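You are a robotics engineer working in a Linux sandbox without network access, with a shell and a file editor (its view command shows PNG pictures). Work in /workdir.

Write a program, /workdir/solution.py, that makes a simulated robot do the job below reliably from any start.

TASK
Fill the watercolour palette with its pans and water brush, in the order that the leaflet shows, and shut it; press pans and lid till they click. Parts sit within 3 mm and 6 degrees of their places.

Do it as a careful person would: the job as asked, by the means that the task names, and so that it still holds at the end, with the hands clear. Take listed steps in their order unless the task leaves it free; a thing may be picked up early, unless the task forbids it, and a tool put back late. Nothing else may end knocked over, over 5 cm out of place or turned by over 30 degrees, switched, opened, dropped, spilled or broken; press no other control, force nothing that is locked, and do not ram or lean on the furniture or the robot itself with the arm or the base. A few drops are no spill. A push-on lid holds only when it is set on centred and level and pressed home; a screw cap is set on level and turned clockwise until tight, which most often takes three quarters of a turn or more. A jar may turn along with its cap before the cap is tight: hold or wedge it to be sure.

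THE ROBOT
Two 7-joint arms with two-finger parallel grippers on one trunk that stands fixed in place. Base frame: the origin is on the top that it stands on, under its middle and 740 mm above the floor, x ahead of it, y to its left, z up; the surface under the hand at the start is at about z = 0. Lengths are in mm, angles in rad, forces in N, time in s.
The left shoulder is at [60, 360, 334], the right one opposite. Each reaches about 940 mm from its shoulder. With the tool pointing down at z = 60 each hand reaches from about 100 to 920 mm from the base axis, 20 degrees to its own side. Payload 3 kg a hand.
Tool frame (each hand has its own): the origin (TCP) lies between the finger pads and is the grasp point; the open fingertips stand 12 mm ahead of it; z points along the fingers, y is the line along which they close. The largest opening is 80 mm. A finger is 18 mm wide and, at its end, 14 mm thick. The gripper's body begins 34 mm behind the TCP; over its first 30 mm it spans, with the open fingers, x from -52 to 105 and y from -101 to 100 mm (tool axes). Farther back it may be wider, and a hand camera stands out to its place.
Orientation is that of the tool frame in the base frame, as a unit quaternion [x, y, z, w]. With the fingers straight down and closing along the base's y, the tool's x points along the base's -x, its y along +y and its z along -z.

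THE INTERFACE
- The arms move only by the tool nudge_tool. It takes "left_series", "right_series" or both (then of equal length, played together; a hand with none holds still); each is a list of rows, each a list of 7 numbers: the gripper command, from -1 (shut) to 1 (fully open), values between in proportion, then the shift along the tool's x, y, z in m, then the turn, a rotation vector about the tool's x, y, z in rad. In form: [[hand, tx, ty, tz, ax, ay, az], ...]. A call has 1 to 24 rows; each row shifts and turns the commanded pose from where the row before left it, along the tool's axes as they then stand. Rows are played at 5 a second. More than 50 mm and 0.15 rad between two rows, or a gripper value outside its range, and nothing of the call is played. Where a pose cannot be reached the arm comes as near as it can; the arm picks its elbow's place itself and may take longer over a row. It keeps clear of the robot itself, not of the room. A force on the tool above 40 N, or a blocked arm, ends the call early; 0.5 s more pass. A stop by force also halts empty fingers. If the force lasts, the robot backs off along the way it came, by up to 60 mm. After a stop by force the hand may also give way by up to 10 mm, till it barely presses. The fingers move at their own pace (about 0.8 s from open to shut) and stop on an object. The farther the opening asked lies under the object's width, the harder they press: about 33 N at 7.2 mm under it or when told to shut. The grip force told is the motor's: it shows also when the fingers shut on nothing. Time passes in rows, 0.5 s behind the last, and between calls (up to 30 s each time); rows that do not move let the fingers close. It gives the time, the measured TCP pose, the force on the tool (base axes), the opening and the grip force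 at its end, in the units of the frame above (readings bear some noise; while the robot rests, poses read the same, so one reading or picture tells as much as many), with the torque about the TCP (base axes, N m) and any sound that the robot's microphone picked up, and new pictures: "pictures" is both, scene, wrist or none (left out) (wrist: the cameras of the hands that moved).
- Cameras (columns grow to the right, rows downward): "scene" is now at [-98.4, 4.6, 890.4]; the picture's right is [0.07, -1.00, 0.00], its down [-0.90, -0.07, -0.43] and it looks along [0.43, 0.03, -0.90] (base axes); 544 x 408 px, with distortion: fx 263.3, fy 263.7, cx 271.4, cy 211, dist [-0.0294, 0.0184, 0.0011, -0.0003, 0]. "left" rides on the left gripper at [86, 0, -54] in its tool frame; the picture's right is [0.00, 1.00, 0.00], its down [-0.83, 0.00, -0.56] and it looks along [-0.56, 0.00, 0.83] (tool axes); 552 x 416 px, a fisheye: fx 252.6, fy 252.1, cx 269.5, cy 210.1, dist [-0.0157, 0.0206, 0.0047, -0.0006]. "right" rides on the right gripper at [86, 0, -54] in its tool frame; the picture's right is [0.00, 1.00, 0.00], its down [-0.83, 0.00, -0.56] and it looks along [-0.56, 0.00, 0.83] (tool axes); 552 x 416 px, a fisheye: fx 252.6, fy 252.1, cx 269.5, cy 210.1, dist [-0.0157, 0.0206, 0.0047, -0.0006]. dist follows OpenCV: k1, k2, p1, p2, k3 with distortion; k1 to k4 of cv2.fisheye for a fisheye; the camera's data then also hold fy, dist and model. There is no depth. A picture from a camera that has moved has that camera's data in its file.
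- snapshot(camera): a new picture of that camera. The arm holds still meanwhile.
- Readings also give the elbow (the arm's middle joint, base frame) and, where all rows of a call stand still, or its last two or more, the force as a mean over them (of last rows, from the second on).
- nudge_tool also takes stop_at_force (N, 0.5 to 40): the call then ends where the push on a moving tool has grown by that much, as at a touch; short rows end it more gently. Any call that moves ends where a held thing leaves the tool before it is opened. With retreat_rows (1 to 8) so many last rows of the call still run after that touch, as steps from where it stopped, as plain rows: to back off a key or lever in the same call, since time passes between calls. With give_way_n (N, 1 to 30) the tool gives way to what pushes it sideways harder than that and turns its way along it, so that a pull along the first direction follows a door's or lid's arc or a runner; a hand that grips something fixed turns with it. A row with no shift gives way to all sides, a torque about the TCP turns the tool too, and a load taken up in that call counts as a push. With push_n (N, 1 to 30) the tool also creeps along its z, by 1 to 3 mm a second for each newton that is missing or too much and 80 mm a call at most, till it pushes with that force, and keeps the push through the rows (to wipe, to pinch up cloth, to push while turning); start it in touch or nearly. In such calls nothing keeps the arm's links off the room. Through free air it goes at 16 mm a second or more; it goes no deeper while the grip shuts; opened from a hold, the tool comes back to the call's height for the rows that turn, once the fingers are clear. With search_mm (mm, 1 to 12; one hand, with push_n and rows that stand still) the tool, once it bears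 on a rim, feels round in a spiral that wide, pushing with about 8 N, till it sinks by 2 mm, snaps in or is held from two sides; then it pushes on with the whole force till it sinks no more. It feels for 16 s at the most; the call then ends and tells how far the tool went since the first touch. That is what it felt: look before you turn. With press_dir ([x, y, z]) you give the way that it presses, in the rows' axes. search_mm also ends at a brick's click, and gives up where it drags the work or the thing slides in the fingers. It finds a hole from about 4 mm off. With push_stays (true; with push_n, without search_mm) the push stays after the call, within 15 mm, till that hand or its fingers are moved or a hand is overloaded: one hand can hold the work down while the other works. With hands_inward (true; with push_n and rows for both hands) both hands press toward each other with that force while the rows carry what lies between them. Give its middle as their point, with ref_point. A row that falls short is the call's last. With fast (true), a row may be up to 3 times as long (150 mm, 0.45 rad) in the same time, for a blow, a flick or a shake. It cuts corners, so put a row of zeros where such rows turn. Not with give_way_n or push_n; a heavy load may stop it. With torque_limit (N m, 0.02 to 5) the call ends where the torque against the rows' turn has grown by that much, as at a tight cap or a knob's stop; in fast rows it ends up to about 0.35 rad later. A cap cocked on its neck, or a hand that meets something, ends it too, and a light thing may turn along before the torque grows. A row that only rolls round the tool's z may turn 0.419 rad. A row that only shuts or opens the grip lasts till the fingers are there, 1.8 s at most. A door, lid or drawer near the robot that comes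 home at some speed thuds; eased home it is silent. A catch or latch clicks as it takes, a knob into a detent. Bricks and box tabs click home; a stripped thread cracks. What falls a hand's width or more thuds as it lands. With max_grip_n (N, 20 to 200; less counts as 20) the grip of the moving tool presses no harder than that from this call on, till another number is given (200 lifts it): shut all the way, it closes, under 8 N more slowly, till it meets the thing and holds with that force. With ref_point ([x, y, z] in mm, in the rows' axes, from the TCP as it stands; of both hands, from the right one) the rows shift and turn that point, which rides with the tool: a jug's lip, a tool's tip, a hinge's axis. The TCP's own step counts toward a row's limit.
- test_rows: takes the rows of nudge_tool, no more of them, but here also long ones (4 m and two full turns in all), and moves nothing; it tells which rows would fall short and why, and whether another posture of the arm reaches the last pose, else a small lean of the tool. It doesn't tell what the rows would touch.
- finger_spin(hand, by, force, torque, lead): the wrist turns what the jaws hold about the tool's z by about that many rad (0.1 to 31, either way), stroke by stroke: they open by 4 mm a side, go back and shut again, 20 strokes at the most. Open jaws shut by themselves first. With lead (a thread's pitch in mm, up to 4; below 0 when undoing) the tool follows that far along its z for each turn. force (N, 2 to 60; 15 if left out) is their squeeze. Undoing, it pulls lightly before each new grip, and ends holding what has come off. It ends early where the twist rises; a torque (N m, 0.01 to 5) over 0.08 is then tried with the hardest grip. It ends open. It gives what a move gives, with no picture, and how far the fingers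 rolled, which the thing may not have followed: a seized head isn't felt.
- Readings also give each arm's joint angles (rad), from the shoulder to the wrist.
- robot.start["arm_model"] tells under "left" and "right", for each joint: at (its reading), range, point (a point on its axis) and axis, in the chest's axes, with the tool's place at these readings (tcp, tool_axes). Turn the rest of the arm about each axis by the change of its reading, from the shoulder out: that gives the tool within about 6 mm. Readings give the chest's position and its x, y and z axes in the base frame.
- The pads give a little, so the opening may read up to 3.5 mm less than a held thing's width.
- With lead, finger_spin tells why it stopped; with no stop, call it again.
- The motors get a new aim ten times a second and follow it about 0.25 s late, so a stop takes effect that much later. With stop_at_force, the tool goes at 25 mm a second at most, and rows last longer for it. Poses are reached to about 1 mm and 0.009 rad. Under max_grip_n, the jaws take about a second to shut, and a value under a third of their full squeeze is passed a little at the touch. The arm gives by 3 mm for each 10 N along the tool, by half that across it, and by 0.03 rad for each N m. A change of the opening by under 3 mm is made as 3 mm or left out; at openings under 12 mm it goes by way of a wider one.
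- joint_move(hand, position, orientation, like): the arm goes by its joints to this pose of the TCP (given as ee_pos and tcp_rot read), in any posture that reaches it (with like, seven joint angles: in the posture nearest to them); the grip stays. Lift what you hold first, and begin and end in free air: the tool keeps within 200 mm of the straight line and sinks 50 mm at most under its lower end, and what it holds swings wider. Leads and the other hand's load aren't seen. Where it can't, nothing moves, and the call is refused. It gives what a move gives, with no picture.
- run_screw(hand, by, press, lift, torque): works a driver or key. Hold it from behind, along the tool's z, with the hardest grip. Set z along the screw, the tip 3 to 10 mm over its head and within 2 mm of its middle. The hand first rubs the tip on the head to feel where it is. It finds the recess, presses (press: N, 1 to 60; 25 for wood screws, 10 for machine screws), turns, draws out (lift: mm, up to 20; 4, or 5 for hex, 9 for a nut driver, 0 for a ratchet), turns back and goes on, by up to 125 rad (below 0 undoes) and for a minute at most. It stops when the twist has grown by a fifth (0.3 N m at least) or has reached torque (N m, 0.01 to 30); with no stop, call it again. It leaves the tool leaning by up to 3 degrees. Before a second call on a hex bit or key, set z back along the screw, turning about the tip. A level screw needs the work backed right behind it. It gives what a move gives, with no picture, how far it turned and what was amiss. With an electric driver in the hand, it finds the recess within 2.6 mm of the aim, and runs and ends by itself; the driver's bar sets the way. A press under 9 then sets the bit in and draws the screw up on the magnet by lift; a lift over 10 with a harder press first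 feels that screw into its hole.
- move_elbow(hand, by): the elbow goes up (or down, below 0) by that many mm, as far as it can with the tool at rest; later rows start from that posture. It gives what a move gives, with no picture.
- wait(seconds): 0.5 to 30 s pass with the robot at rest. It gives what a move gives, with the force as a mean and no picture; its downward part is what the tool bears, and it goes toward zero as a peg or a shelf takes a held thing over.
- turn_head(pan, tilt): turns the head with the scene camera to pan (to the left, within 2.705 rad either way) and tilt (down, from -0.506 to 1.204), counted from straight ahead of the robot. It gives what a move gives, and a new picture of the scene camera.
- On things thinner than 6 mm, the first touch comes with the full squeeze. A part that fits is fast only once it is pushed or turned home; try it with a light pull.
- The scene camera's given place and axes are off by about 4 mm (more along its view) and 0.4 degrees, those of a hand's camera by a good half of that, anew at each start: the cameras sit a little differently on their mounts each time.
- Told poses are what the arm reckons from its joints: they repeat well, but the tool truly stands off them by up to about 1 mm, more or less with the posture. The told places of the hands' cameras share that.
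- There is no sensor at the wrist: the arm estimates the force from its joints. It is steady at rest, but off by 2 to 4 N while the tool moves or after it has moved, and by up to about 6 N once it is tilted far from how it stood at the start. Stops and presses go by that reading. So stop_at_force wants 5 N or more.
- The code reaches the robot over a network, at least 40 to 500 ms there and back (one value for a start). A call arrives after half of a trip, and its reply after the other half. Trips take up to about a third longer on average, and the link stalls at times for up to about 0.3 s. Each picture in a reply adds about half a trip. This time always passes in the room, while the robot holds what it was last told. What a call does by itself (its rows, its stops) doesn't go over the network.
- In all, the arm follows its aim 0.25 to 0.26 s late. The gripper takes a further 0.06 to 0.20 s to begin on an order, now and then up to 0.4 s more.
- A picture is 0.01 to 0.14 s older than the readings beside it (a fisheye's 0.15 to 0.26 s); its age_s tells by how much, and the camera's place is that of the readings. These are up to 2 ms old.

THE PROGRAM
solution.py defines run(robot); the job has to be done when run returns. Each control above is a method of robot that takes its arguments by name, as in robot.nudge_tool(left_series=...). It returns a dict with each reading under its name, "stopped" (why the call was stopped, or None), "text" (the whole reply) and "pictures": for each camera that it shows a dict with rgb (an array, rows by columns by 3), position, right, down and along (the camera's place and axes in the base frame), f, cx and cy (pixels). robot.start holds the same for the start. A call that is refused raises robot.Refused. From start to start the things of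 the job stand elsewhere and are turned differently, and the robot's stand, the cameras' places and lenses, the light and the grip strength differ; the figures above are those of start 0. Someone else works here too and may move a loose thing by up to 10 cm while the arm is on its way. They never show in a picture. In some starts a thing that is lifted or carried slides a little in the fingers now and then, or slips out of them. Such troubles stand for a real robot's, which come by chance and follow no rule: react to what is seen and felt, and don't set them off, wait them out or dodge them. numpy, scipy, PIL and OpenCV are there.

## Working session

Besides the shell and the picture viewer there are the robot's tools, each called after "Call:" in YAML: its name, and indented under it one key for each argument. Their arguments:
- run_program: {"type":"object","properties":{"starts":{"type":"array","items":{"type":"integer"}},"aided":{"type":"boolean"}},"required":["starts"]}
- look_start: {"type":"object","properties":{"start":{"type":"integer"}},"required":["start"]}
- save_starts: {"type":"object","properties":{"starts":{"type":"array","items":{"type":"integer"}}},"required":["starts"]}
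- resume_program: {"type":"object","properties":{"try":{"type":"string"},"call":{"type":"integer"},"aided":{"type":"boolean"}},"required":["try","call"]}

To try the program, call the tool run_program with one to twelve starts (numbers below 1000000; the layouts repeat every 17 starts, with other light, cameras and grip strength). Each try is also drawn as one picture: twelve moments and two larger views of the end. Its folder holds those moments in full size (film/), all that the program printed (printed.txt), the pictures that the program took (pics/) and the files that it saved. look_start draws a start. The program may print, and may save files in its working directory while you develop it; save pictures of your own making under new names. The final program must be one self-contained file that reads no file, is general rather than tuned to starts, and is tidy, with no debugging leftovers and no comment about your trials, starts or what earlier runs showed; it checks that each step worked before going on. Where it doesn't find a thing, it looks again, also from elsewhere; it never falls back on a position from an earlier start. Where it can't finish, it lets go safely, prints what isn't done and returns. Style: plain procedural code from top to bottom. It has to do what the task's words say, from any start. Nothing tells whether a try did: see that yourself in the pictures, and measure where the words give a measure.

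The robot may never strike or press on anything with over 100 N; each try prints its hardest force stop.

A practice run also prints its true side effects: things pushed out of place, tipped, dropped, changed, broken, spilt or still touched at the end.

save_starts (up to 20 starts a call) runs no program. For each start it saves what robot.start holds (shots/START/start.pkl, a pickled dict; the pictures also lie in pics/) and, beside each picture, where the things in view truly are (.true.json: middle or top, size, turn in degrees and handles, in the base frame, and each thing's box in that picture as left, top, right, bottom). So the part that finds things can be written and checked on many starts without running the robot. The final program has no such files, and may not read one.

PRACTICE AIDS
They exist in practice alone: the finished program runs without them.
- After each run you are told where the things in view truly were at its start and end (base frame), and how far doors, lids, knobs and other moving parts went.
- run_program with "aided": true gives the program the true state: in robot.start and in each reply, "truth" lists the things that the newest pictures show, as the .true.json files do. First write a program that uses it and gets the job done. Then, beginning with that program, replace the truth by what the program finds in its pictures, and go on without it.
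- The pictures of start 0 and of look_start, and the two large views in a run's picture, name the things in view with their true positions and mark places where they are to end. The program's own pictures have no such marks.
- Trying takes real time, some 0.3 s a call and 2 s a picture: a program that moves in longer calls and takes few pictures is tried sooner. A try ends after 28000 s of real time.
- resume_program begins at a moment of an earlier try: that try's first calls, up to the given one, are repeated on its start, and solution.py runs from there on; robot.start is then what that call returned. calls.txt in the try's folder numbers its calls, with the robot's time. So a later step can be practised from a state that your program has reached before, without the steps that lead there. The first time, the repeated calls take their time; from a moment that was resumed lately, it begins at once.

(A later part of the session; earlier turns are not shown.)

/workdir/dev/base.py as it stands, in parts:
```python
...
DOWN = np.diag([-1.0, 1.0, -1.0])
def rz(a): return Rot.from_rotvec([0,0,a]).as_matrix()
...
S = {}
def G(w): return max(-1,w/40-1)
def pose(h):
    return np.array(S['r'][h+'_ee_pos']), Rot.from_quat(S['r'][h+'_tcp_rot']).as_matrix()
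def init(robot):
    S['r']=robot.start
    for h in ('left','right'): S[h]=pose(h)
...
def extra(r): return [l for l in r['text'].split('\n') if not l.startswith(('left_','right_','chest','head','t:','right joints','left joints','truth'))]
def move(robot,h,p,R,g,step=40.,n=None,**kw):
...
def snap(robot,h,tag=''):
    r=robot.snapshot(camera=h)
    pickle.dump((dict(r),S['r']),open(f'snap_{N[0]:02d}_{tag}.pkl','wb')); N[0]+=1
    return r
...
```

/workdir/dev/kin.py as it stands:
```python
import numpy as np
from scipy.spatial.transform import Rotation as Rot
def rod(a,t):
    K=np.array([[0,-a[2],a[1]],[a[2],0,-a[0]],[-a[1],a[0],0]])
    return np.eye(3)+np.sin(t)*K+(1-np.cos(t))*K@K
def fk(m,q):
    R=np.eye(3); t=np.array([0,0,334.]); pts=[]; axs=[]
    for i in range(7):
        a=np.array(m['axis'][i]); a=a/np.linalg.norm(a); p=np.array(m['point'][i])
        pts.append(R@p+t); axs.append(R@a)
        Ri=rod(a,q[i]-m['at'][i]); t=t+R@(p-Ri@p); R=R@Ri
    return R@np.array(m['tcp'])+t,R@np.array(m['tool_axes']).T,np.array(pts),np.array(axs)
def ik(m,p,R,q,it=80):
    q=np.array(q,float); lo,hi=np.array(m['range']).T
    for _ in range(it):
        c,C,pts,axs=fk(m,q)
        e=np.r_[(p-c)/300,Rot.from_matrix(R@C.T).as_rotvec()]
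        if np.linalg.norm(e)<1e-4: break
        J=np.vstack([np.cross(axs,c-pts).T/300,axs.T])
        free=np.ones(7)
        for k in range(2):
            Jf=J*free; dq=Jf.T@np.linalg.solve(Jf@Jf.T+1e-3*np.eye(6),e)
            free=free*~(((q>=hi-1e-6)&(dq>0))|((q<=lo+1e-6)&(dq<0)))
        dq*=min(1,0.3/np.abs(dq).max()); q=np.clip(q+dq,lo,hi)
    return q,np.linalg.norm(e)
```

Call:
run_program:
  starts: [0,5]
  aided: true

```text
start 0: the program ran to its end; ended at 84 s after 47 calls; force stops 2, the hardest at 40 N; side effects: pan purple is still touched; picture: runs/004_start0/film.png
truly, at the start (base frame, mm): water brush middle [436.0, 140.0, 24.0], turned -180.0 degrees; watercolour pan middle [235.0, -87.0, 12.0], turned 156.0 degrees; watercolour pan middle [228.0, 308.0, 12.0], turned 96.0 degrees; watercolour pan middle [244.0, -33.0, 12.0], turned -159.0 degrees; watercolour pan middle [396.0, 329.0, 12.0], turned -135.0 degrees; watercolour pan middle [355.0, -3.0, 12.0], turned -105.0 degrees; watercolour pan middle [446.0, 296.0, 12.0], turned 103.0 degrees; watercolour pan middle [436.0, 247.0, 12.0], turned -98.0 degrees; palette lid middle [360.0, 140.0, 16.0], turned -90.0 degrees; pocket palette leaflet middle [613.0, 56.0, 133.0], turned -91.0 degrees; small board middle [340.0, 140.0, 12.0], turned -90.0 degrees; watercolour palette middle [260.0, 140.0, 11.0], turned -90.0 degrees; yellow t-shirt middle [310.0, -298.0, 18.0], its own corners (two of the hem, then the upper outer ends) [[355.0, -234.0, 1.0], [324.0, -174.0, 2.0], [250.0, -244.0, 44.0], [391.0, -228.0, 16.0]], the middle of its top edge [318.0, -383.0, 34.0], 29% lying open
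truly, at the end (base frame, mm): water brush middle [436.0, 141.0, 24.0], turned 180.0 degrees; watercolour pan middle [235.0, -85.0, 12.0], turned 156.0 degrees; watercolour pan middle [228.0, 310.0, 12.0], turned 96.0 degrees; watercolour pan middle [244.0, -31.0, 12.0], turned -159.0 degrees; watercolour pan middle [396.0, 330.0, 12.0], turned -135.0 degrees; watercolour pan middle [262.0, 116.0, 18.0], turned -90.0 degrees; watercolour pan middle [446.0, 297.0, 12.0], turned 103.0 degrees; watercolour pan middle [436.0, 248.0, 12.0], turned -98.0 degrees; palette lid middle [360.0, 141.0, 16.0], turned -90.0 degrees; watercolour palette middle [254.0, 141.0, 11.0], turned -89.0 degrees; small board middle [340.0, 141.0, 12.0], turned -90.0 degrees; pocket palette leaflet middle [613.0, 56.0, 133.0], turned -91.0 degrees; yellow t-shirt middle [310.0, -298.0, 18.0], its own corners (two of the hem, then the upper outer ends) [[355.0, -234.0, 1.0], [324.0, -174.0, 2.0], [250.0, -244.0, 44.0], [391.0, -228.0, 16.0]], the middle of its top edge [318.0, -383.0, 34.0], 29% lying open
e right tool went since the first touch: [-2.0, -1.5, 0.0]', 'stops so far: 2, the hardest at 40 N', 'stopped in row 2 (right hand): the force on the tool passed its limit at 40 N (the readings are from after the stop); the commanded pose is now the measured one']
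   truth [('our pan', [235.0, -85.0, 12.0], 156.0, 0), ('our pan', [228.0, 310.0, 12.0], 96.0, 0), ('our pan', [244.0, -31.0, 12.0], -159.0, 0), ('our pan', [396.0, 330.0, 12.0], -135.0, 0), ('our pan', [266.0, 117.0, 18.0], -92.0, 0), ('our pan', [446.0, 297.0, 12.0], 103.0, 0), ('our pan', [436.0, 248.0, 12.0], -98.0, 0), ('palette', [259.0, 142.0, 11.0], -91.0, 0)]
move right [266. 113.  38.] err [ 0.4 -0.7 -2. ] [-0.01  -0.001  0.   ] None F [-0.7, 0.5, -5.9] w 28.9 t 59.3  ['stops so far: 2, the hardest at 40 N']
move right [266. 113.  35.] err [ 0.4 -0.5 -0.8] [-0.004 -0.001  0.   ] None F [-0.6, 1.7, -4.9] w 28.9 t 60.2  ['stops so far: 2, the hardest at 40 N']
move right [266. 113.  35.] err [-0.4  1.3 -4.8] [ 0.003 -0.    -0.001] None F [-1.5, -3.5, 3.4] w 28.9 t 77.7  ['the right tool went since the first touch: [-1.0, 0.5, 0.0]', 'stops so far: 2, the hardest at 40 N']
   truth [('our pan', [235.0, -85.0, 12.0], 156.0, 0), ('our pan', [228.0, 310.0, 12.0], 96.0, 0), ('our pan', [244.0, -31.0, 12.0], -159.0, 0), ('our pan', [396.0, 330.0, 12.0], -135.0, 0), ('our pan', [266.0, 115.0, 18.0], -90.0, 0), ('our pan', [446.0, 297.0, 12.0], 103.0, 0), ('our pan', [436.0, 248.0, 12.0], -98.0, 0), ('palette', [258.0, 140.0, 11.0], -90.0, 0)]
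move right [268. 115.  40.] err [-1.   0.6 -2.4] [-0.004 -0.001  0.   ] None F [-0.6, 0.1, -5.8] w 28.9 t 79.0  ['stops so far: 2, the hardest at 40 N']
move right [268. 115.  32.] err [-0.5  0.8 -1.3] [ 0.008 -0.     0.003] None F [-0.5, -0.8, -2.4] w 28.9 t 79.9  ['stops so far: 2, the hardest at 40 N']
move right [267. 115.  32.] err [-0.2  0.6 -1.2] [ 0.007 -0.001 -0.003] None F [1.0, 0.0, -1.8] w 28.9 t 80.7  ['stops so far: 2, the hardest at 40 N']
move right [266. 115.  32.] err [ 0.1  0.6 -1.3] [ 0.007 -0.001 -0.006] None F [1.7, 0.2, -2.1] w 28.9 t 81.6  ['stops so far: 2, the hardest at 40 N']
move right [264. 115.  32.] err [ 0.4  0.4 -1.5] [ 0.007 -0.001 -0.003] None F [0.7, -0.4, -2.4] w 28.9 t 82.5  ['stops so far: 2, the hardest at 40 N']
move right [262. 115.  32.] err [-0.1  0.3 -1.4] [ 0.006 -0.    -0.003] None F [0.6, 1.5, -2.5] w 28.9 t 83.4  ['stops so far: 2, the hardest at 40 N']
   truth [('palette', [254.0, 141.0, 11.0], -89.0, 0)]

start 5: the program ran to its end; ended at 59 s after 52 calls; force stops 0; side effects: none; picture: runs/004_start5/film.png
truly, at the start (base frame, mm): water brush middle [436.0, 390.0, 24.0], turned -180.0 degrees; watercolour pan middle [206.0, 193.0, 10.0], turned 67.0 degrees; watercolour pan middle [203.0, 552.0, 9.0], turned 22.0 degrees; watercolour pan middle [287.0, 213.0, 12.0], turned 153.0 degrees; watercolour pan middle [449.0, 511.0, 12.0], turned 148.0 degrees; watercolour pan middle [439.0, 212.0, 12.0], turned 83.0 degrees; watercolour pan middle [462.0, 572.0, 12.0], turned -15.0 degrees; watercolour pan middle [415.0, 562.0, 12.0], turned -131.0 degrees; palette lid middle [360.0, 390.0, 16.0], turned -90.0 degrees; small board middle [340.0, 390.0, 12.0], turned -90.0 degrees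; watercolour palette middle [260.0, 390.0, 11.0], turned -90.0 degrees; pocket palette leaflet middle [600.0, 311.0, 133.0], turned -93.0 degrees; yellow t-shirt middle [310.0, -48.0, 18.0], its own corners (two of the hem, then the upper outer ends) [[355.0, 16.0, 1.0], [324.0, 77.0, 2.0], [250.0, 6.0, 44.0], [391.0, 22.0, 16.0]], the middle of its top edge [319.0, -133.0, 34.0], 29% lying open
truly, at the end (base frame, mm): water brush middle [436.0, 390.0, 24.0], turned -180.0 degrees; watercolour pan middle [206.0, 193.0, 10.0], turned 67.0 degrees; watercolour pan middle [171.0, 606.0, 6.0], turned 15.0 degrees; watercolour pan middle [287.0, 213.0, 12.0], turned 153.0 degrees; watercolour pan middle [449.0, 511.0, 12.0], turned 148.0 degrees; watercolour pan middle [439.0, 212.0, 12.0], turned 83.0 degrees; watercolour pan middle [462.0, 572.0, 12.0], turned -15.0 degrees; watercolour pan middle [415.0, 562.0, 12.0], turned -131.0 degrees; palette lid middle [360.0, 390.0, 16.0], turned -90.0 degrees; small board middle [340.0, 390.0, 12.0], turned -90.0 degrees; watercolour palette middle [260.0, 390.0, 11.0], turned -90.0 degrees; pocket palette leaflet middle [600.0, 311.0, 133.0], turned -93.0 degrees; yellow t-shirt middle [310.0, -48.0, 18.0], its own corners (two of the hem, then the upper outer ends) [[355.0, 16.0, 1.0], [324.0, 77.0, 2.0], [250.0, 6.0, 44.0], [391.0, 22.0, 16.0]], the middle of its top edge [319.0, -133.0, 34.0], 29% lying open
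0.] err [ 26.1 117.2   3.1] [-0.     0.011 -0.001] None F [-0.2, -0.5, 0.1] w 45.1 t 42.7 [-1.693, -0.518, 1.656, 2.99, 1.372, 0.529, -2.943] []
move left [268. 365.  35.] err [ 25.4 117.1   2.3] [-0.001  0.01  -0.001] None F [-0.5, -1.0, -0.2] w 45.1 t 43.5 [-1.988, -0.585, 1.993, 2.913, 1.614, 0.531, -3.124] []
move left [268. 365.  70.] err [ 25.8 117.1   2.4] [-0.003  0.011 -0.003] None F [0.2, 0.0, 1.0] w 45.1 t 44.3 [-1.7, -0.52, 1.66, 2.988, 1.374, 0.531, -2.948] []
move left [268. 340.  70.] err [ 26.2 117.3   2.8] [-0.     0.011 -0.003] None F [-1.0, -0.8, -0.3] w 45.1 t 45.1 [-1.555, -0.515, 1.63, 3.018, 1.391, 0.524, -2.861] []
move left [268. 340.  35.] err [ 25.8 116.9   2.6] [-0.001  0.01  -0.003] None F [-0.4, -0.7, -0.7] w 45.1 t 45.9 [-1.874, -0.565, 1.988, 2.939, 1.639, 0.517, -3.047] []
move left [268. 340.  70.] err [ 26.1 117.3   2.3] [-0.004  0.013 -0.003] None F [0.0, -0.6, -1.7] w 45.1 t 46.8 [-1.564, -0.496, 1.63, 3.018, 1.382, 0.51, -2.859] []
move left [268. 315.  70.] err [ 25.7 117.    2.6] [-0.     0.011 -0.003] None F [-0.8, -0.3, 0.3] w 45.1 t 47.7 [-1.398, -0.731, 1.656, 3.033, 1.522, 0.731, -2.798] []
move left [268. 315.  35.] err [ 25.5 116.8   3.4] [-0.001  0.01  -0.003] None F [-0.7, -0.7, 0.3] w 45.1 t 48.4 [-1.625, -0.738, 1.92, 2.969, 1.712, 0.698, -2.932] []
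move left [268. 315.  70.] err [ 26.9 116.8   2.3] [-0.003  0.011 -0.003] None F [0.3, -1.2, -0.4] w 45.1 t 49.2 [-1.401, -0.747, 1.66, 3.032, 1.527, 0.75, -2.801] []
move left [360. 430. 200.] err [ 27.1 118.    1.4] [-0.004  0.018  0.   ] None F [0.2, -0.7, -0.5] w 45.1 t 52.2 [-1.796, -1.0, 1.325, 2.665, 1.068, 1.182, -1.286] []
move left [300. 550. 200.] err [ 27.3 118.2   0.9] [-0.006  0.01   0.002] None F [0.6, -0.6, 0.1] w 45.1 t 53.6 [-2.204, -0.873, 1.375, 2.585, 1.005, 1.091, -1.573] []
move left [203. 552.  60.] err [ 26.4 117.3   2.2] [-0.006  0.008  0.   ] None F [-1.1, -1.1, -0.1] w 45.1 t 55.2 [-2.623, -0.78, 1.868, 2.716, 1.398, 0.75, -1.993] []
move left [203. 500.  45.] err [ 25.1 116.5   2.3] [-0.002  0.01   0.   ] None F [-0.6, -0.9, 0.8] w 45.1 t 56.1 [-2.484, -0.733, 1.911, 2.822, 1.522, 0.681, -1.983] []
move left [208. 433.  45.] err [ 25.5 116.3   2.9] [-0.002  0.01   0.   ] None F [-1.5, -0.7, -0.1] w 45.1 t 57.1 [-2.192, -0.632, 1.881, 2.953, 1.597, 0.597, -1.854] []
move left [360. 430. 200.] err [ 27.5 117.7   1.5] [-0.006  0.012  0.   ] None F [-1.0, -1.9, -1.6] w 45.1 t 58.9 [-1.731, -0.834, 1.278, 2.684, 0.956, 1.047, -1.213] []
```

```bash
cd /workdir/runs; ls; cut -c1-420 004_start0/printed.txt; cut -c1-330 005_start5/printed.txt
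```

```text
002_start0
003_start0
004_start0
004_start5
move right [355.  -3. 150.] err [0.4 0.1 0.3] [0.002 0.001 0.005] None F [-0.1, 0.5, 0.6] w 45.0 t 2.6  []
move right [355.  -3.  24.] err [-0.1 -0.7 -0.2] [-0.003  0.     0.004] None F [-0.1, 0.6, 0.1] w 45.0 t 4.1  []
move right [355.  -3.  24.] err [ 0.1 -0.9 -0.1] [-0.002 -0.001  0.001] None F [-0.2, -0.3, 0.3] w 28.9 t 5.7  []
move right [355.  -3.  70.] err [-0.1 -0.4 -0.1] [-0.002 -0.001  0.001] None F [-1.0, 0.0, 0.1] w 28.9 t 6.8  []
move right [268. 115.  70.] err [-0.3  0.1 -0.3] [-0.006  0.    -0.003] None F [0.8, 0.0, 1.0] w 28.9 t 8.2  []
move right [268. 115.  37.] err [ 0.1 -0.1  0.1] [-0.003  0.    -0.003] None F [-0.5, 1.0, 0.4] w 28.9 t 9.1  []
move right [268. 115.  30.] err [ 0.1 -0.2  1.3] [-0.003  0.    -0.003] None F [-1.1, 0.3, 4.3] w 28.9 t 10.6  []
move right [268.7 115.   37. ] err [ 0.4 -0.6 -0.7] [-0.004  0.001 -0.003] None F [0.7, -0.6, 0.6] w 28.9 t 11.5  []
move right [268.7 115.   30. ] err [ 0.  -0.3  1.1] [-0.003  0.    -0.003] None F [-1.3, -0.1, 5.1] w 28.9 t 13.0  []
move right [267.3 115.   37. ] err [ 0.1 -0.2 -0.7] [-0.004  0.001 -0.003] None F [-0.8, 0.6, 1.6] w 28.9 t 13.8  []
move right [267.3 115.   30. ] err [ 0.8 -0.1  1.3] [-0.003  0.    -0.003] None F [-0.5, -0.9, 3.6] w 28.9 t 15.3  []
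move right [268.  115.7  37. ] err [-0.2 -0.1 -0.4] [-0.004  0.001 -0.003] None F [-1.2, -0.3, 1.3] w 28.9 t 16.2  []
move right [268.  115.7  30. ] err [ 0.5 -0.8  1.1] [-0.003  0.    -0.003] None F [-2.3, -3.1, 5.5] w 28.9 t 17.7  []
move right [268.  114.3  37. ] err [ 0.1 -0.4 -0.9] [-0.004  0.001 -0.003] None F [0.4, -1.2, -0.1] w 28.9 t 18.6  []
move right [268.  114.3  30. ] err [0.5 0.4 1.3] [-0.003  0.    -0.003] None F [-1.0, -1.0, 5.0] w 28.9 t 20.1  []
move right [269.4 115.   37. ] err [ 0.3 -0.8 -1.1] [-0.004  0.001 -0.003] None F [-0.1, -0.7, 0.6] w 28.9 t 20.9  []
move right [269.4 115.   30. ] err [-0.4  0.3  1.1] [-0.004  0.001 -0.003] None F [-3.0, -0.6, 6.2] w 28.9 t 22.4  []
move right [266.6 115.   37. ] err [ 0.4 -0.8 -1.3] [-0.003  0.    -0.003] None F [0.6, 0.3, -0.5] w 28.9 t 23.3  []
move right [266.6 115.   30. ] err [ 0.3 -0.1  3.9] [-0.003  0.006 -0.001] None F [-1.5, -4.4, 11.8] w 28.9 t 24.8  []
move right [268.  116.4  37. ] err [ 0.1 -0.1 -1.2] [-0.003  0.    -0.001] None F [-0.3, -0.1, -0.8] w 28.9 t 25.6  []
move right [268.  116.4  30. ] err [ 0.5 -0.8  1.3] [-0.006  0.     0.   ] None F [-1.2, -4.1, 7.7] w 28.9 t 27.1  []
move right [268.  113.6  37. ] err [-0.2  0.  -1.7] [-0.003  0.    -0.003] None F [0.0, 1.2, 2.4] w 28.9 t 28.0  []
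move right [268.  113.6  30. ] err [0.2 0.8 0.9] [-0.004 -0.001 -0.001] None F [-1.8, -0.6, 12.5] w 28.9 t 29.5  []
move right [270.2 115.   37. ] err [-0.6 -0.7 -4.4] [-0.011  0.    -0.003] None F [-0.7, 0.1, -5.6] w 28.9 t 30.4  ['heard: snap']
move right [270.2 115.   30. ] err [ 0.5 -0.1  0.1] [-0.006  0.    -0.003] None F [-2.8, -2.7, 4.9] w 28.9 t 31.9  []
move right [268.  117.2  37. ] err [ 0.2 -0.6 -3.9] [-0.008  0.    -0.001] None F [-1.1, 0.2, -6.5] w 28.9 t 32.8  []
move right [268.  117.2  30. ] err [0.7 0.2 0.2] [-0.006  0.    -0.003] None F [-1.0, -4.6, 5.2] w 28.9 t 34.2  []
   truth [('palette', [261.0, 143.0, 11.0], -90.0, 0)]
move right [270. 115.  38.] err [ 0.2 -1.  -4.1] [-0.008  0.    -0.003] None F [-0.3, 0.7, -4.9] w 28.9 t 35.4  []
move right [270. 115.  35.] err [ 0.   0.  -3.3] [-0.006  0.    -0.003] None F [-1.7, -0.1, -4.8] w 28.9 t 36.3  []
move right [270. 115.  35.] err [-2.7 -1.3 -4.8] [ 0.     0.    -0.031] stopped in row 2 (right hand): the force on the tool passed its limit at 40 N (the readings are from after the stop); the commanded pose is now the measured one F [-0.4, -0.3, 1.1] w 28.9 t 45.4  ['the right tool went since the first touch: [-2.9, -1.3, 0.0]', 'stops so far: 1, the hardest at 40 N', 'stopped in row 2 (right hand): the force on th
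   truth [('our pan', [235.0, -86.0, 12.0], 156.0, 0), ('our pan', [228.0, 309.0, 12.0], 96.0, 0), ('our pan', [244.0, -32.0, 12.0], -159.0, 0), ('our pan', [396.0, 330.0, 12.0], -135.0, 0), ('our pan', [267.0, 114.0, 18.0], -92.0, 0), ('our pan', [446.0, 297.0, 12.0], 103.0, 0), ('our pan', [436.0, 248.0, 12.0], -98.0, 0), ('palette', [260.0, 140.0, 11.0], -92.0, 0)]
move right [268. 117.  38.] err [-0.1 -0.5 -3.1] [-0.007 -0.001 -0.006] None F [0.3, 0.4, -6.6] w 28.9 t 46.6  ['stops so far: 1, the hardest at 40 N']
move right [268. 117.  35.] err [-0.1  0.3 -2.1] [-0.004 -0.001 -0.006] None F [-0.7, 1.0, -5.5] w 28.9 t 47.5  ['stops so far: 1, the hardest at 40 N']
move right [268. 117.  35.] err [-2.1 -1.1 -4.8] [ 0.004  0.001 -0.031] stopped in row 2 (right hand): the force on the tool passed its limit at 40 N (the readings are from after the stop); the commanded pose is now the measured one F [-1.6, -0.3, 1.3] w 28.9 t 58.1  ['the right tool went since the first touch: [-2.0, -1.5, 0.0]', 'stops so far: 2, the hardest at 40 N', 'stopped in row 2 (right hand): the force on th
   truth [('our pan', [235.0, -85.0, 12.0], 156.0, 0), ('our pan', [228.0, 310.0, 12.0], 96.0, 0), ('our pan', [244.0, -31.0, 12.0], -159.0, 0), ('our pan', [396.0, 330.0, 12.0], -135.0, 0), ('our pan', [266.0, 117.0, 18.0], -92.0, 0), ('our pan', [446.0, 297.0, 12.0], 103.0, 0), ('our pan', [436.0, 248.0, 12.0], -98.0, 0), ('palette', [259.0, 142.0, 11.0], -91.0, 0)]
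move right [266. 113.  38.] err [ 0.4 -0.7 -2. ] [-0.01  -0.001  0.   ] None F [-0.7, 0.5, -5.9] w 28.9 t 59.3  ['stops so far: 2, the hardest at 40 N']
move right [266. 113.  35.] err [ 0.4 -0.5 -0.8] [-0.004 -0.001  0.   ] None F [-0.6, 1.7, -4.9] w 28.9 t 60.2  ['stops so far: 2, the hardest at 40 N']
move right [266. 113.  35.] err [-0.4  1.3 -4.8] [ 0.003 -0.    -0.001] None F [-1.5, -3.5, 3.4] w 28.9 t 77.7  ['the right tool went since the first touch: [-1.0, 0.5, 0.0]', 'stops so far: 2, the hardest at 40 N']
   truth [('our pan', [235.0, -85.0, 12.0], 156.0, 0), ('our pan', [228.0, 310.0, 12.0], 96.0, 0), ('our pan', [244.0, -31.0, 12.0], -159.0, 0), ('our pan', [396.0, 330.0, 12.0], -135.0, 0), ('our pan', [266.0, 115.0, 18.0], -90.0, 0), ('our pan', [446.0, 297.0, 12.0], 103.0, 0), ('our pan', [436.0, 248.0, 12.0], -98.0, 0), ('palette', [258.0, 140.0, 11.0], -90.0, 0)]
move right [268. 115.  40.] err [-1.   0.6 -2.4] [-0.004 -0.001  0.   ] None F [-0.6, 0.1, -5.8] w 28.9 t 79.0  ['stops so far: 2, the hardest at 40 N']
move right [268. 115.  32.] err [-0.5  0.8 -1.3] [ 0.008 -0.     0.003] None F [-0.5, -0.8, -2.4] w 28.9 t 79.9  ['stops so far: 2, the hardest at 40 N']
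move right [267. 115.  32.] err [-0.2  0.6 -1.2] [ 0.007 -0.001 -0.003] None F [1.0, 0.0, -1.8] w 28.9 t 80.7  ['stops so far: 2, the hardest at 40 N']
move right [266. 115.  32.] err [ 0.1  0.6 -1.3] [ 0.007 -0.001 -0.006] None F [1.7, 0.2, -2.1] w 28.9 t 81.6  ['stops so far: 2, the hardest at 40 N']
move right [264. 115.  32.] err [ 0.4  0.4 -1.5] [ 0.007 -0.001 -0.003] None F [0.7, -0.4, -2.4] w 28.9 t 82.5  ['stops so far: 2, the hardest at 40 N']
move right [262. 115.  32.] err [-0.1  0.3 -1.4] [ 0.006 -0.    -0.003] None F [0.6, 1.5, -2.5] w 28.9 t 83.4  ['stops so far: 2, the hardest at 40 N']
   truth [('palette', [254.0, 141.0, 11.0], -89.0, 0)]cut: 005_start5/printed.txt: No such file or directory
```

```bash
cd /workdir/runs; head -32 004_start5/printed.txt | cut -c1-420
```

```text
move left [360. 430. 200.] err [-0.4 -0.5  0.4] [0.    0.    0.004] None F [-0.8, -0.9, -0.8] w 45.1 t 1.2 [-0.291, -0.539, 0.079, 2.979, 0.061, 0.702, -0.267] []
move left [360. 430. 100.] err [0.4 0.  0.6] [-0.001  0.004  0.003] None F [-1.2, -0.3, 1.2] w 45.1 t 4.2 [-0.597, -0.134, 0.436, 3.002, 0.213, 0.272, 1.203] []
move left [268. 465.  70.] err [19.9 -7.3  5.9] [-0.003  0.006  0.003] None F [-0.8, -0.4, 1.5] w 45.1 t 6.7 [-1.48, -0.887, 1.665, 3.03, 1.569, 0.885, 0.241] ['left hand out of reach, approached as far as the arm can: row 3 (row 3: joint 4 at its end (1 is at the shoulder); short by 22.0 mm and 0.0 rad)']
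move left [268. 465.  35.] err [19.8 -6.7  5.9] [-0.003  0.006  0.003] None F [-0.3, 0.6, 0.7] w 45.1 t 7.5 [-1.656, -0.887, 1.887, 2.972, 1.74, 0.846, 0.138] []
move left [268. 465.  70.] err [19.9 -6.9  6.8] [-0.003  0.006  0.003] None F [-1.1, -1.1, -0.7] w 45.1 t 8.3 [-1.484, -0.845, 1.651, 3.032, 1.548, 0.846, 0.243] []
move left [268. 440.  70.] err [20.7 14.   6.1] [-0.003  0.006  0.003] None F [0.3, 0.7, 0.4] w 45.1 t 9.1 [-1.461, -0.885, 1.663, 3.033, 1.567, 0.883, 0.258] ['left hand out of reach, approached as far as the arm can: row 1 (row 1: joint 4 at its end (1 is at the shoulder); short by 21.0 mm and 0.0 rad)']
move left [268. 440.  35.] err [20.9 14.   5.4] [-0.003  0.006  0.003] None F [-1.8, -0.8, 0.7] w 45.1 t 9.8 [-1.646, -0.876, 1.892, 2.972, 1.742, 0.836, 0.15] []
move left [268. 440.  70.] err [20.6 13.7  5.8] [-0.003  0.006  0.003] None F [-0.4, 0.4, 0.1] w 45.1 t 10.6 [-1.464, -0.846, 1.655, 3.033, 1.553, 0.846, 0.258] []
move left [268. 415.  70.] err [22.  35.7  5.1] [-0.003  0.006  0.003] None F [-0.3, 0.8, 1.3] w 45.1 t 11.4 [-1.452, -0.88, 1.669, 3.032, 1.571, 0.876, 0.269] ['left hand out of reach, approached as far as the arm can: row 1 (row 1: joint 4 at its end (1 is at the shoulder); short by 21.0 mm and 0.0 rad)']
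move left [268. 415.  35.] err [21.5 35.3  5.5] [0.    0.003 0.003] None F [-0.2, -0.4, 0.8] w 45.1 t 12.2 [-1.623, -0.883, 1.89, 2.976, 1.747, 0.843, 0.168] []
move left [268. 415.  70.] err [21.7 35.   5.1] [-0.003  0.006  0.003] None F [-2.2, -1.3, 0.4] w 45.1 t 13.1 [-1.452, -0.838, 1.66, 3.033, 1.555, 0.838, 0.271] []
move left [268. 390.  70.] err [22.6 56.2  5.1] [-0.001  0.004  0.003] None F [-1.7, -0.1, -0.2] w 45.1 t 13.8 [-1.429, -0.878, 1.669, 3.033, 1.573, 0.874, 0.286] ['left hand out of reach, approached as far as the arm can: row 1 (row 1: joint 4 at its end (1 is at the shoulder); short by 21.0 mm and 0.0 rad)']
move left [268. 390.  35.] err [22.1 56.4  4.7] [-0.001  0.004  0.003] None F [0.0, -0.3, 2.0] w 45.1 t 14.6 [-1.614, -0.869, 1.895, 2.976, 1.749, 0.829, 0.178] []
move left [268. 390.  70.] err [23.3 56.8  4.3] [-0.001  0.004  0.003] None F [-1.3, -2.1, -0.5] w 45.1 t 15.4 [-1.443, -0.84, 1.665, 3.032, 1.56, 0.838, 0.283] []
move left [268. 365.  70.] err [24.2 77.3  4.1] [-0.001  0.004  0.003] None F [-0.3, -0.2, -0.7] w 45.1 t 16.2 [-1.419, -0.855, 1.669, 3.033, 1.569, 0.852, 0.302] ['left hand out of reach, approached as far as the arm can: row 1 (row 1: joint 4 at its end (1 is at the shoulder); short by 20.0 mm and 0.0 rad)']
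move left [268. 365.  35.] err [23.7 76.8  3.9] [-0.001  0.004  0.003] None F [-0.7, -0.7, -0.2] w 45.1 t 17.0 [-1.606, -0.848, 1.901, 2.974, 1.745, 0.808, 0.192] []
move left [268. 365.  70.] err [23.6 77.2  4.4] [-0.001  0.004  0.003] None F [-0.1, -1.1, -0.7] w 45.1 t 17.8 [-1.422, -0.815, 1.66, 3.035, 1.552, 0.815, 0.302] []
move left [268. 340.  70.] err [25.7 96.8  3.1] [-0.004  0.013  0.003] None F [-1.3, -1.0, 0.6] w 45.1 t 18.5 [-1.403, -0.866, 1.674, 3.03, 1.566, 0.867, 0.326] ['left hand out of reach, approached as far as the arm can: row 1 (row 1: joint 4 at its end (1 is at the shoulder); short by 20.0 mm and 0.0 rad)']
move left [268. 340.  35.] err [24.7 96.4  3.4] [-0.004  0.013  0.003] None F [0.3, -0.9, 1.6] w 45.1 t 19.3 [-1.587, -0.859, 1.902, 2.972, 1.738, 0.822, 0.218] []
move left [268. 340.  70.] err [25.  96.5  3.7] [-0.006  0.011  0.003] None F [-0.5, 0.0, -0.5] w 45.1 t 20.1 [-1.405, -0.826, 1.663, 3.032, 1.548, 0.831, 0.328] []
move left [268. 315.  70.] err [ 26.  117.6   3.6] [-0.004  0.013  0.003] None F [-1.9, 0.2, -0.1] w 45.1 t 20.9 [-1.382, -0.866, 1.672, 3.032, 1.566, 0.867, 0.344] ['left hand out of reach, approached as far as the arm can: row 1 (row 1: joint 4 at its end (1 is at the shoulder); short by 20.0 mm and 0.0 rad)']
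move left [268. 315.  35.] err [ 25.9 117.    3.2] [-0.004  0.013  0.003] None F [-0.5, -0.9, 0.0] w 45.1 t 21.7 [-1.562, -0.869, 1.902, 2.972, 1.745, 0.831, 0.237] []
move left [268. 315.  70.] err [ 26.5 117.4   2.8] [-0.006  0.011  0.003] None F [0.4, -0.9, -1.2] w 45.1 t 22.4 [-1.391, -0.834, 1.67, 3.03, 1.557, 0.84, 0.342] []
move left [360. 430. 200.] err [ 27.6 117.8   1.3] [-0.008  0.012 -0.008] None F [0.7, 0.4, -0.6] w 45.1 t 25.4 [-1.66, -0.695, 1.213, 2.698, 0.836, 0.941, -1.136] []
move left [360. 430. 100.] err [ 26.7 117.2   1.8] [-0.004  0.013 -0.007] None F [-0.8, -0.6, 0.3] w 45.1 t 28.4 [-2.271, -0.138, 1.84, 2.779, 0.379, 0.363, -2.363] []
move left [268. 465.  70.] err [ 25.2 116.6   2. ] [-0.003  0.011 -0.003] None F [-0.4, -1.4, -0.3] w 45.1 t 29.8 [-2.608, -0.14, 2.023, 2.915, 0.609, 0.215, -2.752] []
move left [268. 465.  35.] err [ 25.9 117.1   2.2] [-0.004  0.013 -0.003] None F [-1.0, -1.5, 0.9] w 45.1 t 30.8 [-2.855, -0.351, 2.393, 2.798, 1.201, 0.251, -3.197] []
move left [268. 465.  70.] err [ 26.  117.1   2.5] [-0.003  0.014 -0.003] None F [-1.3, -0.7, 0.9] w 45.1 t 31.7 [-2.464, -0.22, 1.934, 2.887, 0.826, 0.276, -2.904] []
move left [268. 440.  70.] err [ 25.9 117.5   2.3] [-0.001  0.013 -0.003] None F [-0.4, 1.1, 1.7] w 45.1 t 32.5 [-2.272, -0.209, 1.826, 2.93, 0.878, 0.26, -2.876] []
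move left [268. 440.  35.] err [ 25.5 116.6   2. ] [-0.001  0.013 -0.003] None F [-0.4, -1.9, -0.1] w 45.1 t 33.5 [-2.693, -0.36, 2.327, 2.829, 1.306, 0.267, -3.206] []
move left [268. 440.  70.] err [ 26.3 116.6   1.9] [-0.006  0.011 -0.003] None F [-0.7, -1.0, 0.8] w 45.1 t 34.5 [-2.272, -0.218, 1.833, 2.927, 0.894, 0.271, -2.887] []
move left [268. 415.  70.] err [ 25.8 117.2   2.2] [-0.001  0.013 -0.001] None F [-1.4, -2.1, 0.8] w 45.1 t 35.3 [-2.079, -0.194, 1.719, 2.974, 0.904, 0.243, -2.822] []
```

View /workdir/runs/004_start5/film.png

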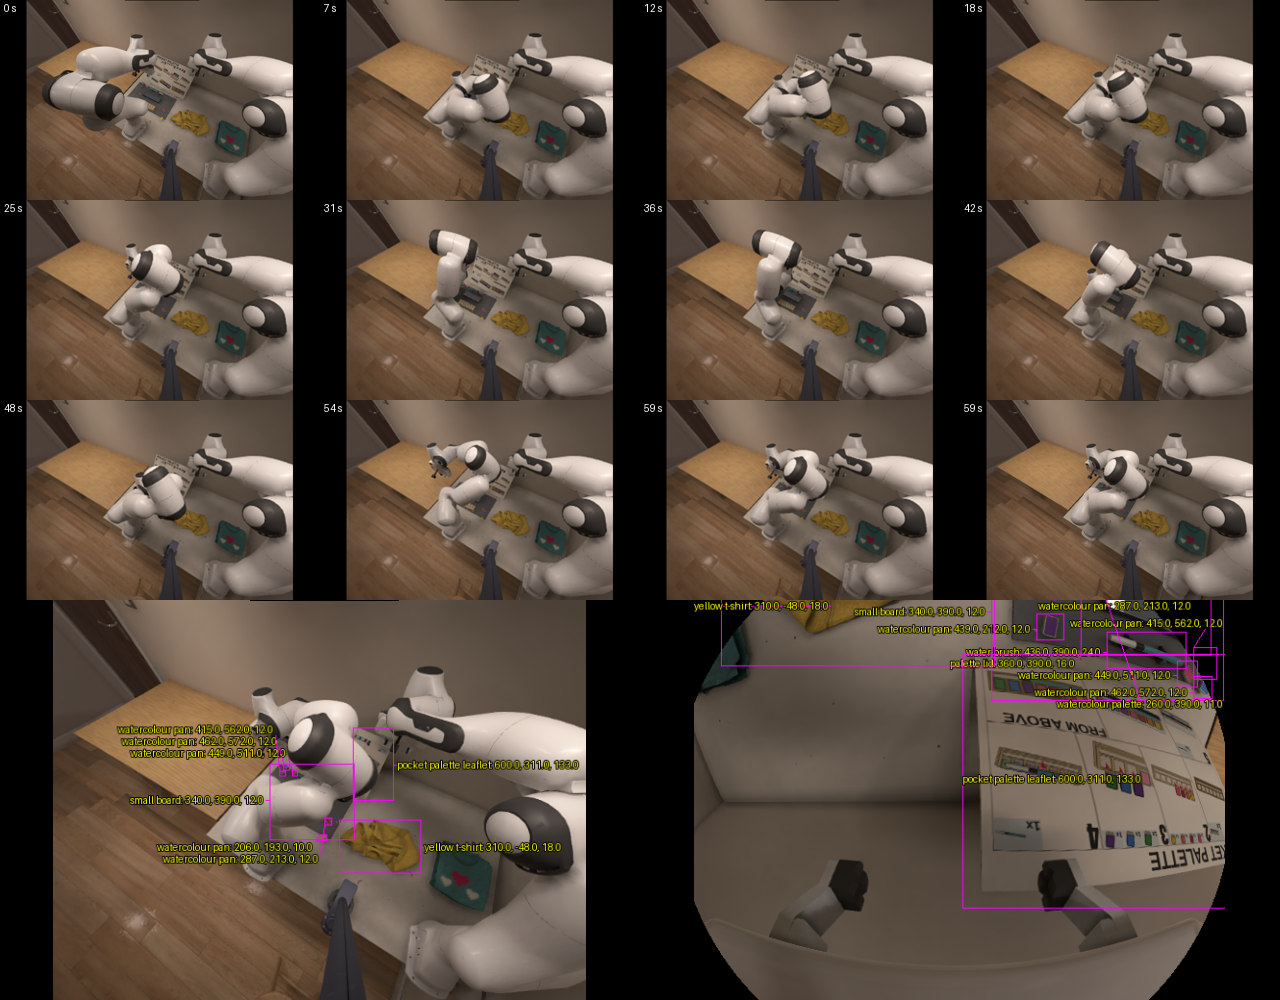

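```bash
cd /workdir; cat dev/base.py dev/kin.py > solution.py; cat >> solution.py <<'E'
def jm(robot,h,p,R,like):
    m=robot.start['arm_model'][h]
    q,e=ik(m,np.array(p,float),R,like)
    q0=np.array(S['r'][h+'_joint angles'])
    path=np.array([fk(m,q0+(q-q0)*t)[0] for t in np.linspace(0,1,6)])
    print('jm to',p,np.round(q,2),round(e,4),'path',np.round(path).tolist())
    try:
        S['r']=r=robot.joint_move(hand=h,position=list(map(float,p)),orientation=Rot.from_matrix(R).as_quat().tolist(),like=q.tolist())
    except robot.Refused as ex:
        print('refused',ex); return
    print('   got',r[h+'_ee_pos'],r[h+'_joint angles'],r['t'],extra(r))
    S[h]=pose(h)
def run(robot):
    init(robot); S['q']=1
    move(robot,'right',[450,-200,300],DOWN,1)
    h='left'
    for yaw,like in ((np.pi/2,[0.3,0.28,0.06,2.85,2.2,0,-0.3]),(-np.pi/2,[-0.41,0.28,-0.06,2.85,-2.26,0,0.3])):
        R=rz(yaw)@DOWN
        move(robot,h,[380,430,150],DOWN,G(45))
        jm(robot,h,[268,390,90],R,like)
        for y in (390,465,415,365,315):
            move(robot,h,[268,y,70],R,G(45))
            if 'reach' in S['r']['text']: S[h]=pose(h)
            move(robot,h,[268,y,35],R,G(45))
            move(robot,h,[268,y,70],R,G(45))
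        snap(robot,h)
        move(robot,h,[242,390,70],R,G(45))
        if 'reach' in S['r']['text']: S[h]=pose(h)
        move(robot,h,[436,390,70],R,G(45))
        move(robot,h,[242,390,70],R,G(45))
        if 'reach' in S['r']['text']: S[h]=pose(h)
        move(robot,h,[360,390,70],R,G(45))
E
```

```text
(no output)
```

Call:
run_program:
  starts: [5]
  aided: true

```text
start 5: the program ran to its end; ended at 68 s after 45 calls; force stops 0; side effects: none; picture: runs/005_start5/film.png
truly, at the start (base frame, mm): water brush middle [436.0, 390.0, 24.0], turned -180.0 degrees; watercolour pan middle [206.0, 193.0, 10.0], turned 67.0 degrees; watercolour pan middle [203.0, 552.0, 9.0], turned 22.0 degrees; watercolour pan middle [287.0, 213.0, 12.0], turned 153.0 degrees; watercolour pan middle [449.0, 511.0, 12.0], turned 148.0 degrees; watercolour pan middle [439.0, 212.0, 12.0], turned 83.0 degrees; watercolour pan middle [462.0, 572.0, 12.0], turned -15.0 degrees; watercolour pan middle [415.0, 562.0, 12.0], turned -131.0 degrees; palette lid middle [360.0, 390.0, 16.0], turned -90.0 degrees; small board middle [340.0, 390.0, 12.0], turned -90.0 degrees; watercolour palette middle [260.0, 390.0, 11.0], turned -90.0 degrees; pocket palette leaflet middle [600.0, 311.0, 133.0], turned -93.0 degrees; yellow t-shirt middle [310.0, -48.0, 18.0], its own corners (two of the hem, then the upper outer ends) [[355.0, 16.0, 1.0], [324.0, 77.0, 2.0], [250.0, 6.0, 44.0], [391.0, 22.0, 16.0]], the middle of its top edge [319.0, -133.0, 34.0], 29% lying open
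truly, at the end (base frame, mm): water brush middle [436.0, 390.0, 24.0], turned -180.0 degrees; watercolour pan middle [206.0, 193.0, 10.0], turned 67.0 degrees; watercolour pan middle [287.0, 213.0, 12.0], turned 153.0 degrees; watercolour pan middle [449.0, 511.0, 12.0], turned 148.0 degrees; watercolour pan middle [439.0, 212.0, 12.0], turned 83.0 degrees; palette lid middle [360.0, 390.0, 16.0], turned -90.0 degrees; small board middle [340.0, 390.0, 12.0], turned -90.0 degrees; watercolour palette middle [260.0, 390.0, 11.0], turned -90.0 degrees; pocket palette leaflet middle [600.0, 311.0, 133.0], turned -93.0 degrees; folded teal t-shirt middle [350.0, -383.0, 31.0], turned -89.0 degrees; folded teal t-shirt middle [358.0, -378.0, 10.0], turned -91.0 degrees; yellow t-shirt middle [310.0, -48.0, 18.0], its own corners (two of the hem, then the upper outer ends) [[355.0, 16.0, 1.0], [324.0, 77.0, 2.0], [250.0, 6.0, 44.0], [391.0, 22.0, 16.0]], the middle of its top edge [319.0, -133.0, 34.0], 29% lying open
 t 49.6 [0.257, 0.267, -0.941, 2.765, -2.377, -0.304, 0.159] []
move left [268. 415.  70.] err [-0.8  0.2 -0.9] [ 0.003  0.008 -0.001] None F [-1.2, -0.3, 0.9] w 45.1 t 50.6 [0.49, 0.229, -0.984, 2.826, -2.381, -0.267, 0.342] []
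move left [268. 415.  35.] err [-0.2  0.5 -0.4] [ 0.001  0.007 -0.001] None F [-0.9, -2.3, -0.6] w 45.1 t 52.0 [-0.297, 0.241, -0.304, 2.883, -2.056, -0.075, -0.108] []
move left [268. 415.  70.] err [ 0.5  0.5 -0.1] [-0.     0.006 -0.   ] None F [0.4, -1.1, -0.3] w 45.1 t 53.5 [0.424, 0.216, -0.904, 2.808, -2.449, -0.264, 0.424] []
move left [268. 365.  70.] err [ 0.  -0.4 -1. ] [ 0.003  0.008 -0.   ] None F [-0.1, -1.3, 0.2] w 45.1 t 54.4 [0.689, 0.208, -0.941, 2.834, -2.435, -0.25, 0.637] []
move left [268. 365.  35.] err [-0.2  0.1 -1. ] [ 0.003  0.008 -0.001] None F [-1.0, -0.5, 0.4] w 45.1 t 55.8 [-0.145, 0.236, -0.227, 2.892, -2.112, -0.056, 0.173] []
move left [268. 365.  70.] err [-0.2  0.7  0.1] [-0.001  0.007 -0.003] None F [-0.8, -0.7, 0.1] w 45.1 t 57.2 [0.703, 0.206, -0.972, 2.84, -2.41, -0.255, 0.595] []
move left [268. 315.  70.] err [ 0.   0.5 -0.7] [-0.001  0.004 -0.   ] None F [-0.8, 0.8, -0.3] w 45.1 t 58.5 [0.944, 0.216, -0.981, 2.836, -2.368, -0.26, 0.789] []
move left [268. 315.  35.] err [-0.2  0.3 -0.9] [ 0.004  0.007 -0.003] None F [-0.2, 0.8, -1.0] w 45.1 t 60.1 [0.086, 0.232, -0.229, 2.896, -2.047, -0.054, 0.337] []
move left [268. 315.  70.] err [-0.3  0.6 -0.8] [-0.     0.008 -0.003] None F [-1.1, -1.2, -1.3] w 45.1 t 61.8 [0.892, 0.211, -0.911, 2.822, -2.435, -0.257, 0.869] []
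move left [242. 390.  70.] err [ 19.7 -58.6  -0.7] [-0.     0.006 -0.   ] None F [-0.8, -1.7, 1.1] w 45.1 t 62.7 [0.822, 0.188, -0.92, 2.847, -2.454, -0.237, 0.806] ["left hand out of reach, approached as far as the arm can: row 1 (row 1: the arm would meet the robot's body; short by 22.0 mm and 0.0 rad)"]
move left [436. 390.  70.] err [ 0.  -0.4  1.4] [-0.     0.006 -0.   ] None F [-1.0, -0.1, 0.4] w 45.1 t 65.0 [0.51, 0.569, -0.756, 2.265, -2.398, -0.578, 0.749] []
move left [242. 390.  70.] err [17.   0.   0.8] [-0.     0.003 -0.003] None F [-0.7, -1.3, -0.3] w 45.1 t 66.9 [0.515, 0.173, -0.88, 2.841, -2.532, -0.232, 0.616] ["left hand out of reach, approached as far as the arm can: row 5 (row 5: the arm would meet the robot's body; short by 17.0 mm and 0.0 rad)"]
move left [360. 390.  70.] err [ 0.7  0.  -0.6] [-0.003 -0.    -0.   ] None F [-1.7, -1.2, 0.2] w 45.1 t 68.0 [0.52, 0.4, -0.796, 2.539, -2.388, -0.421, 0.627] []
```

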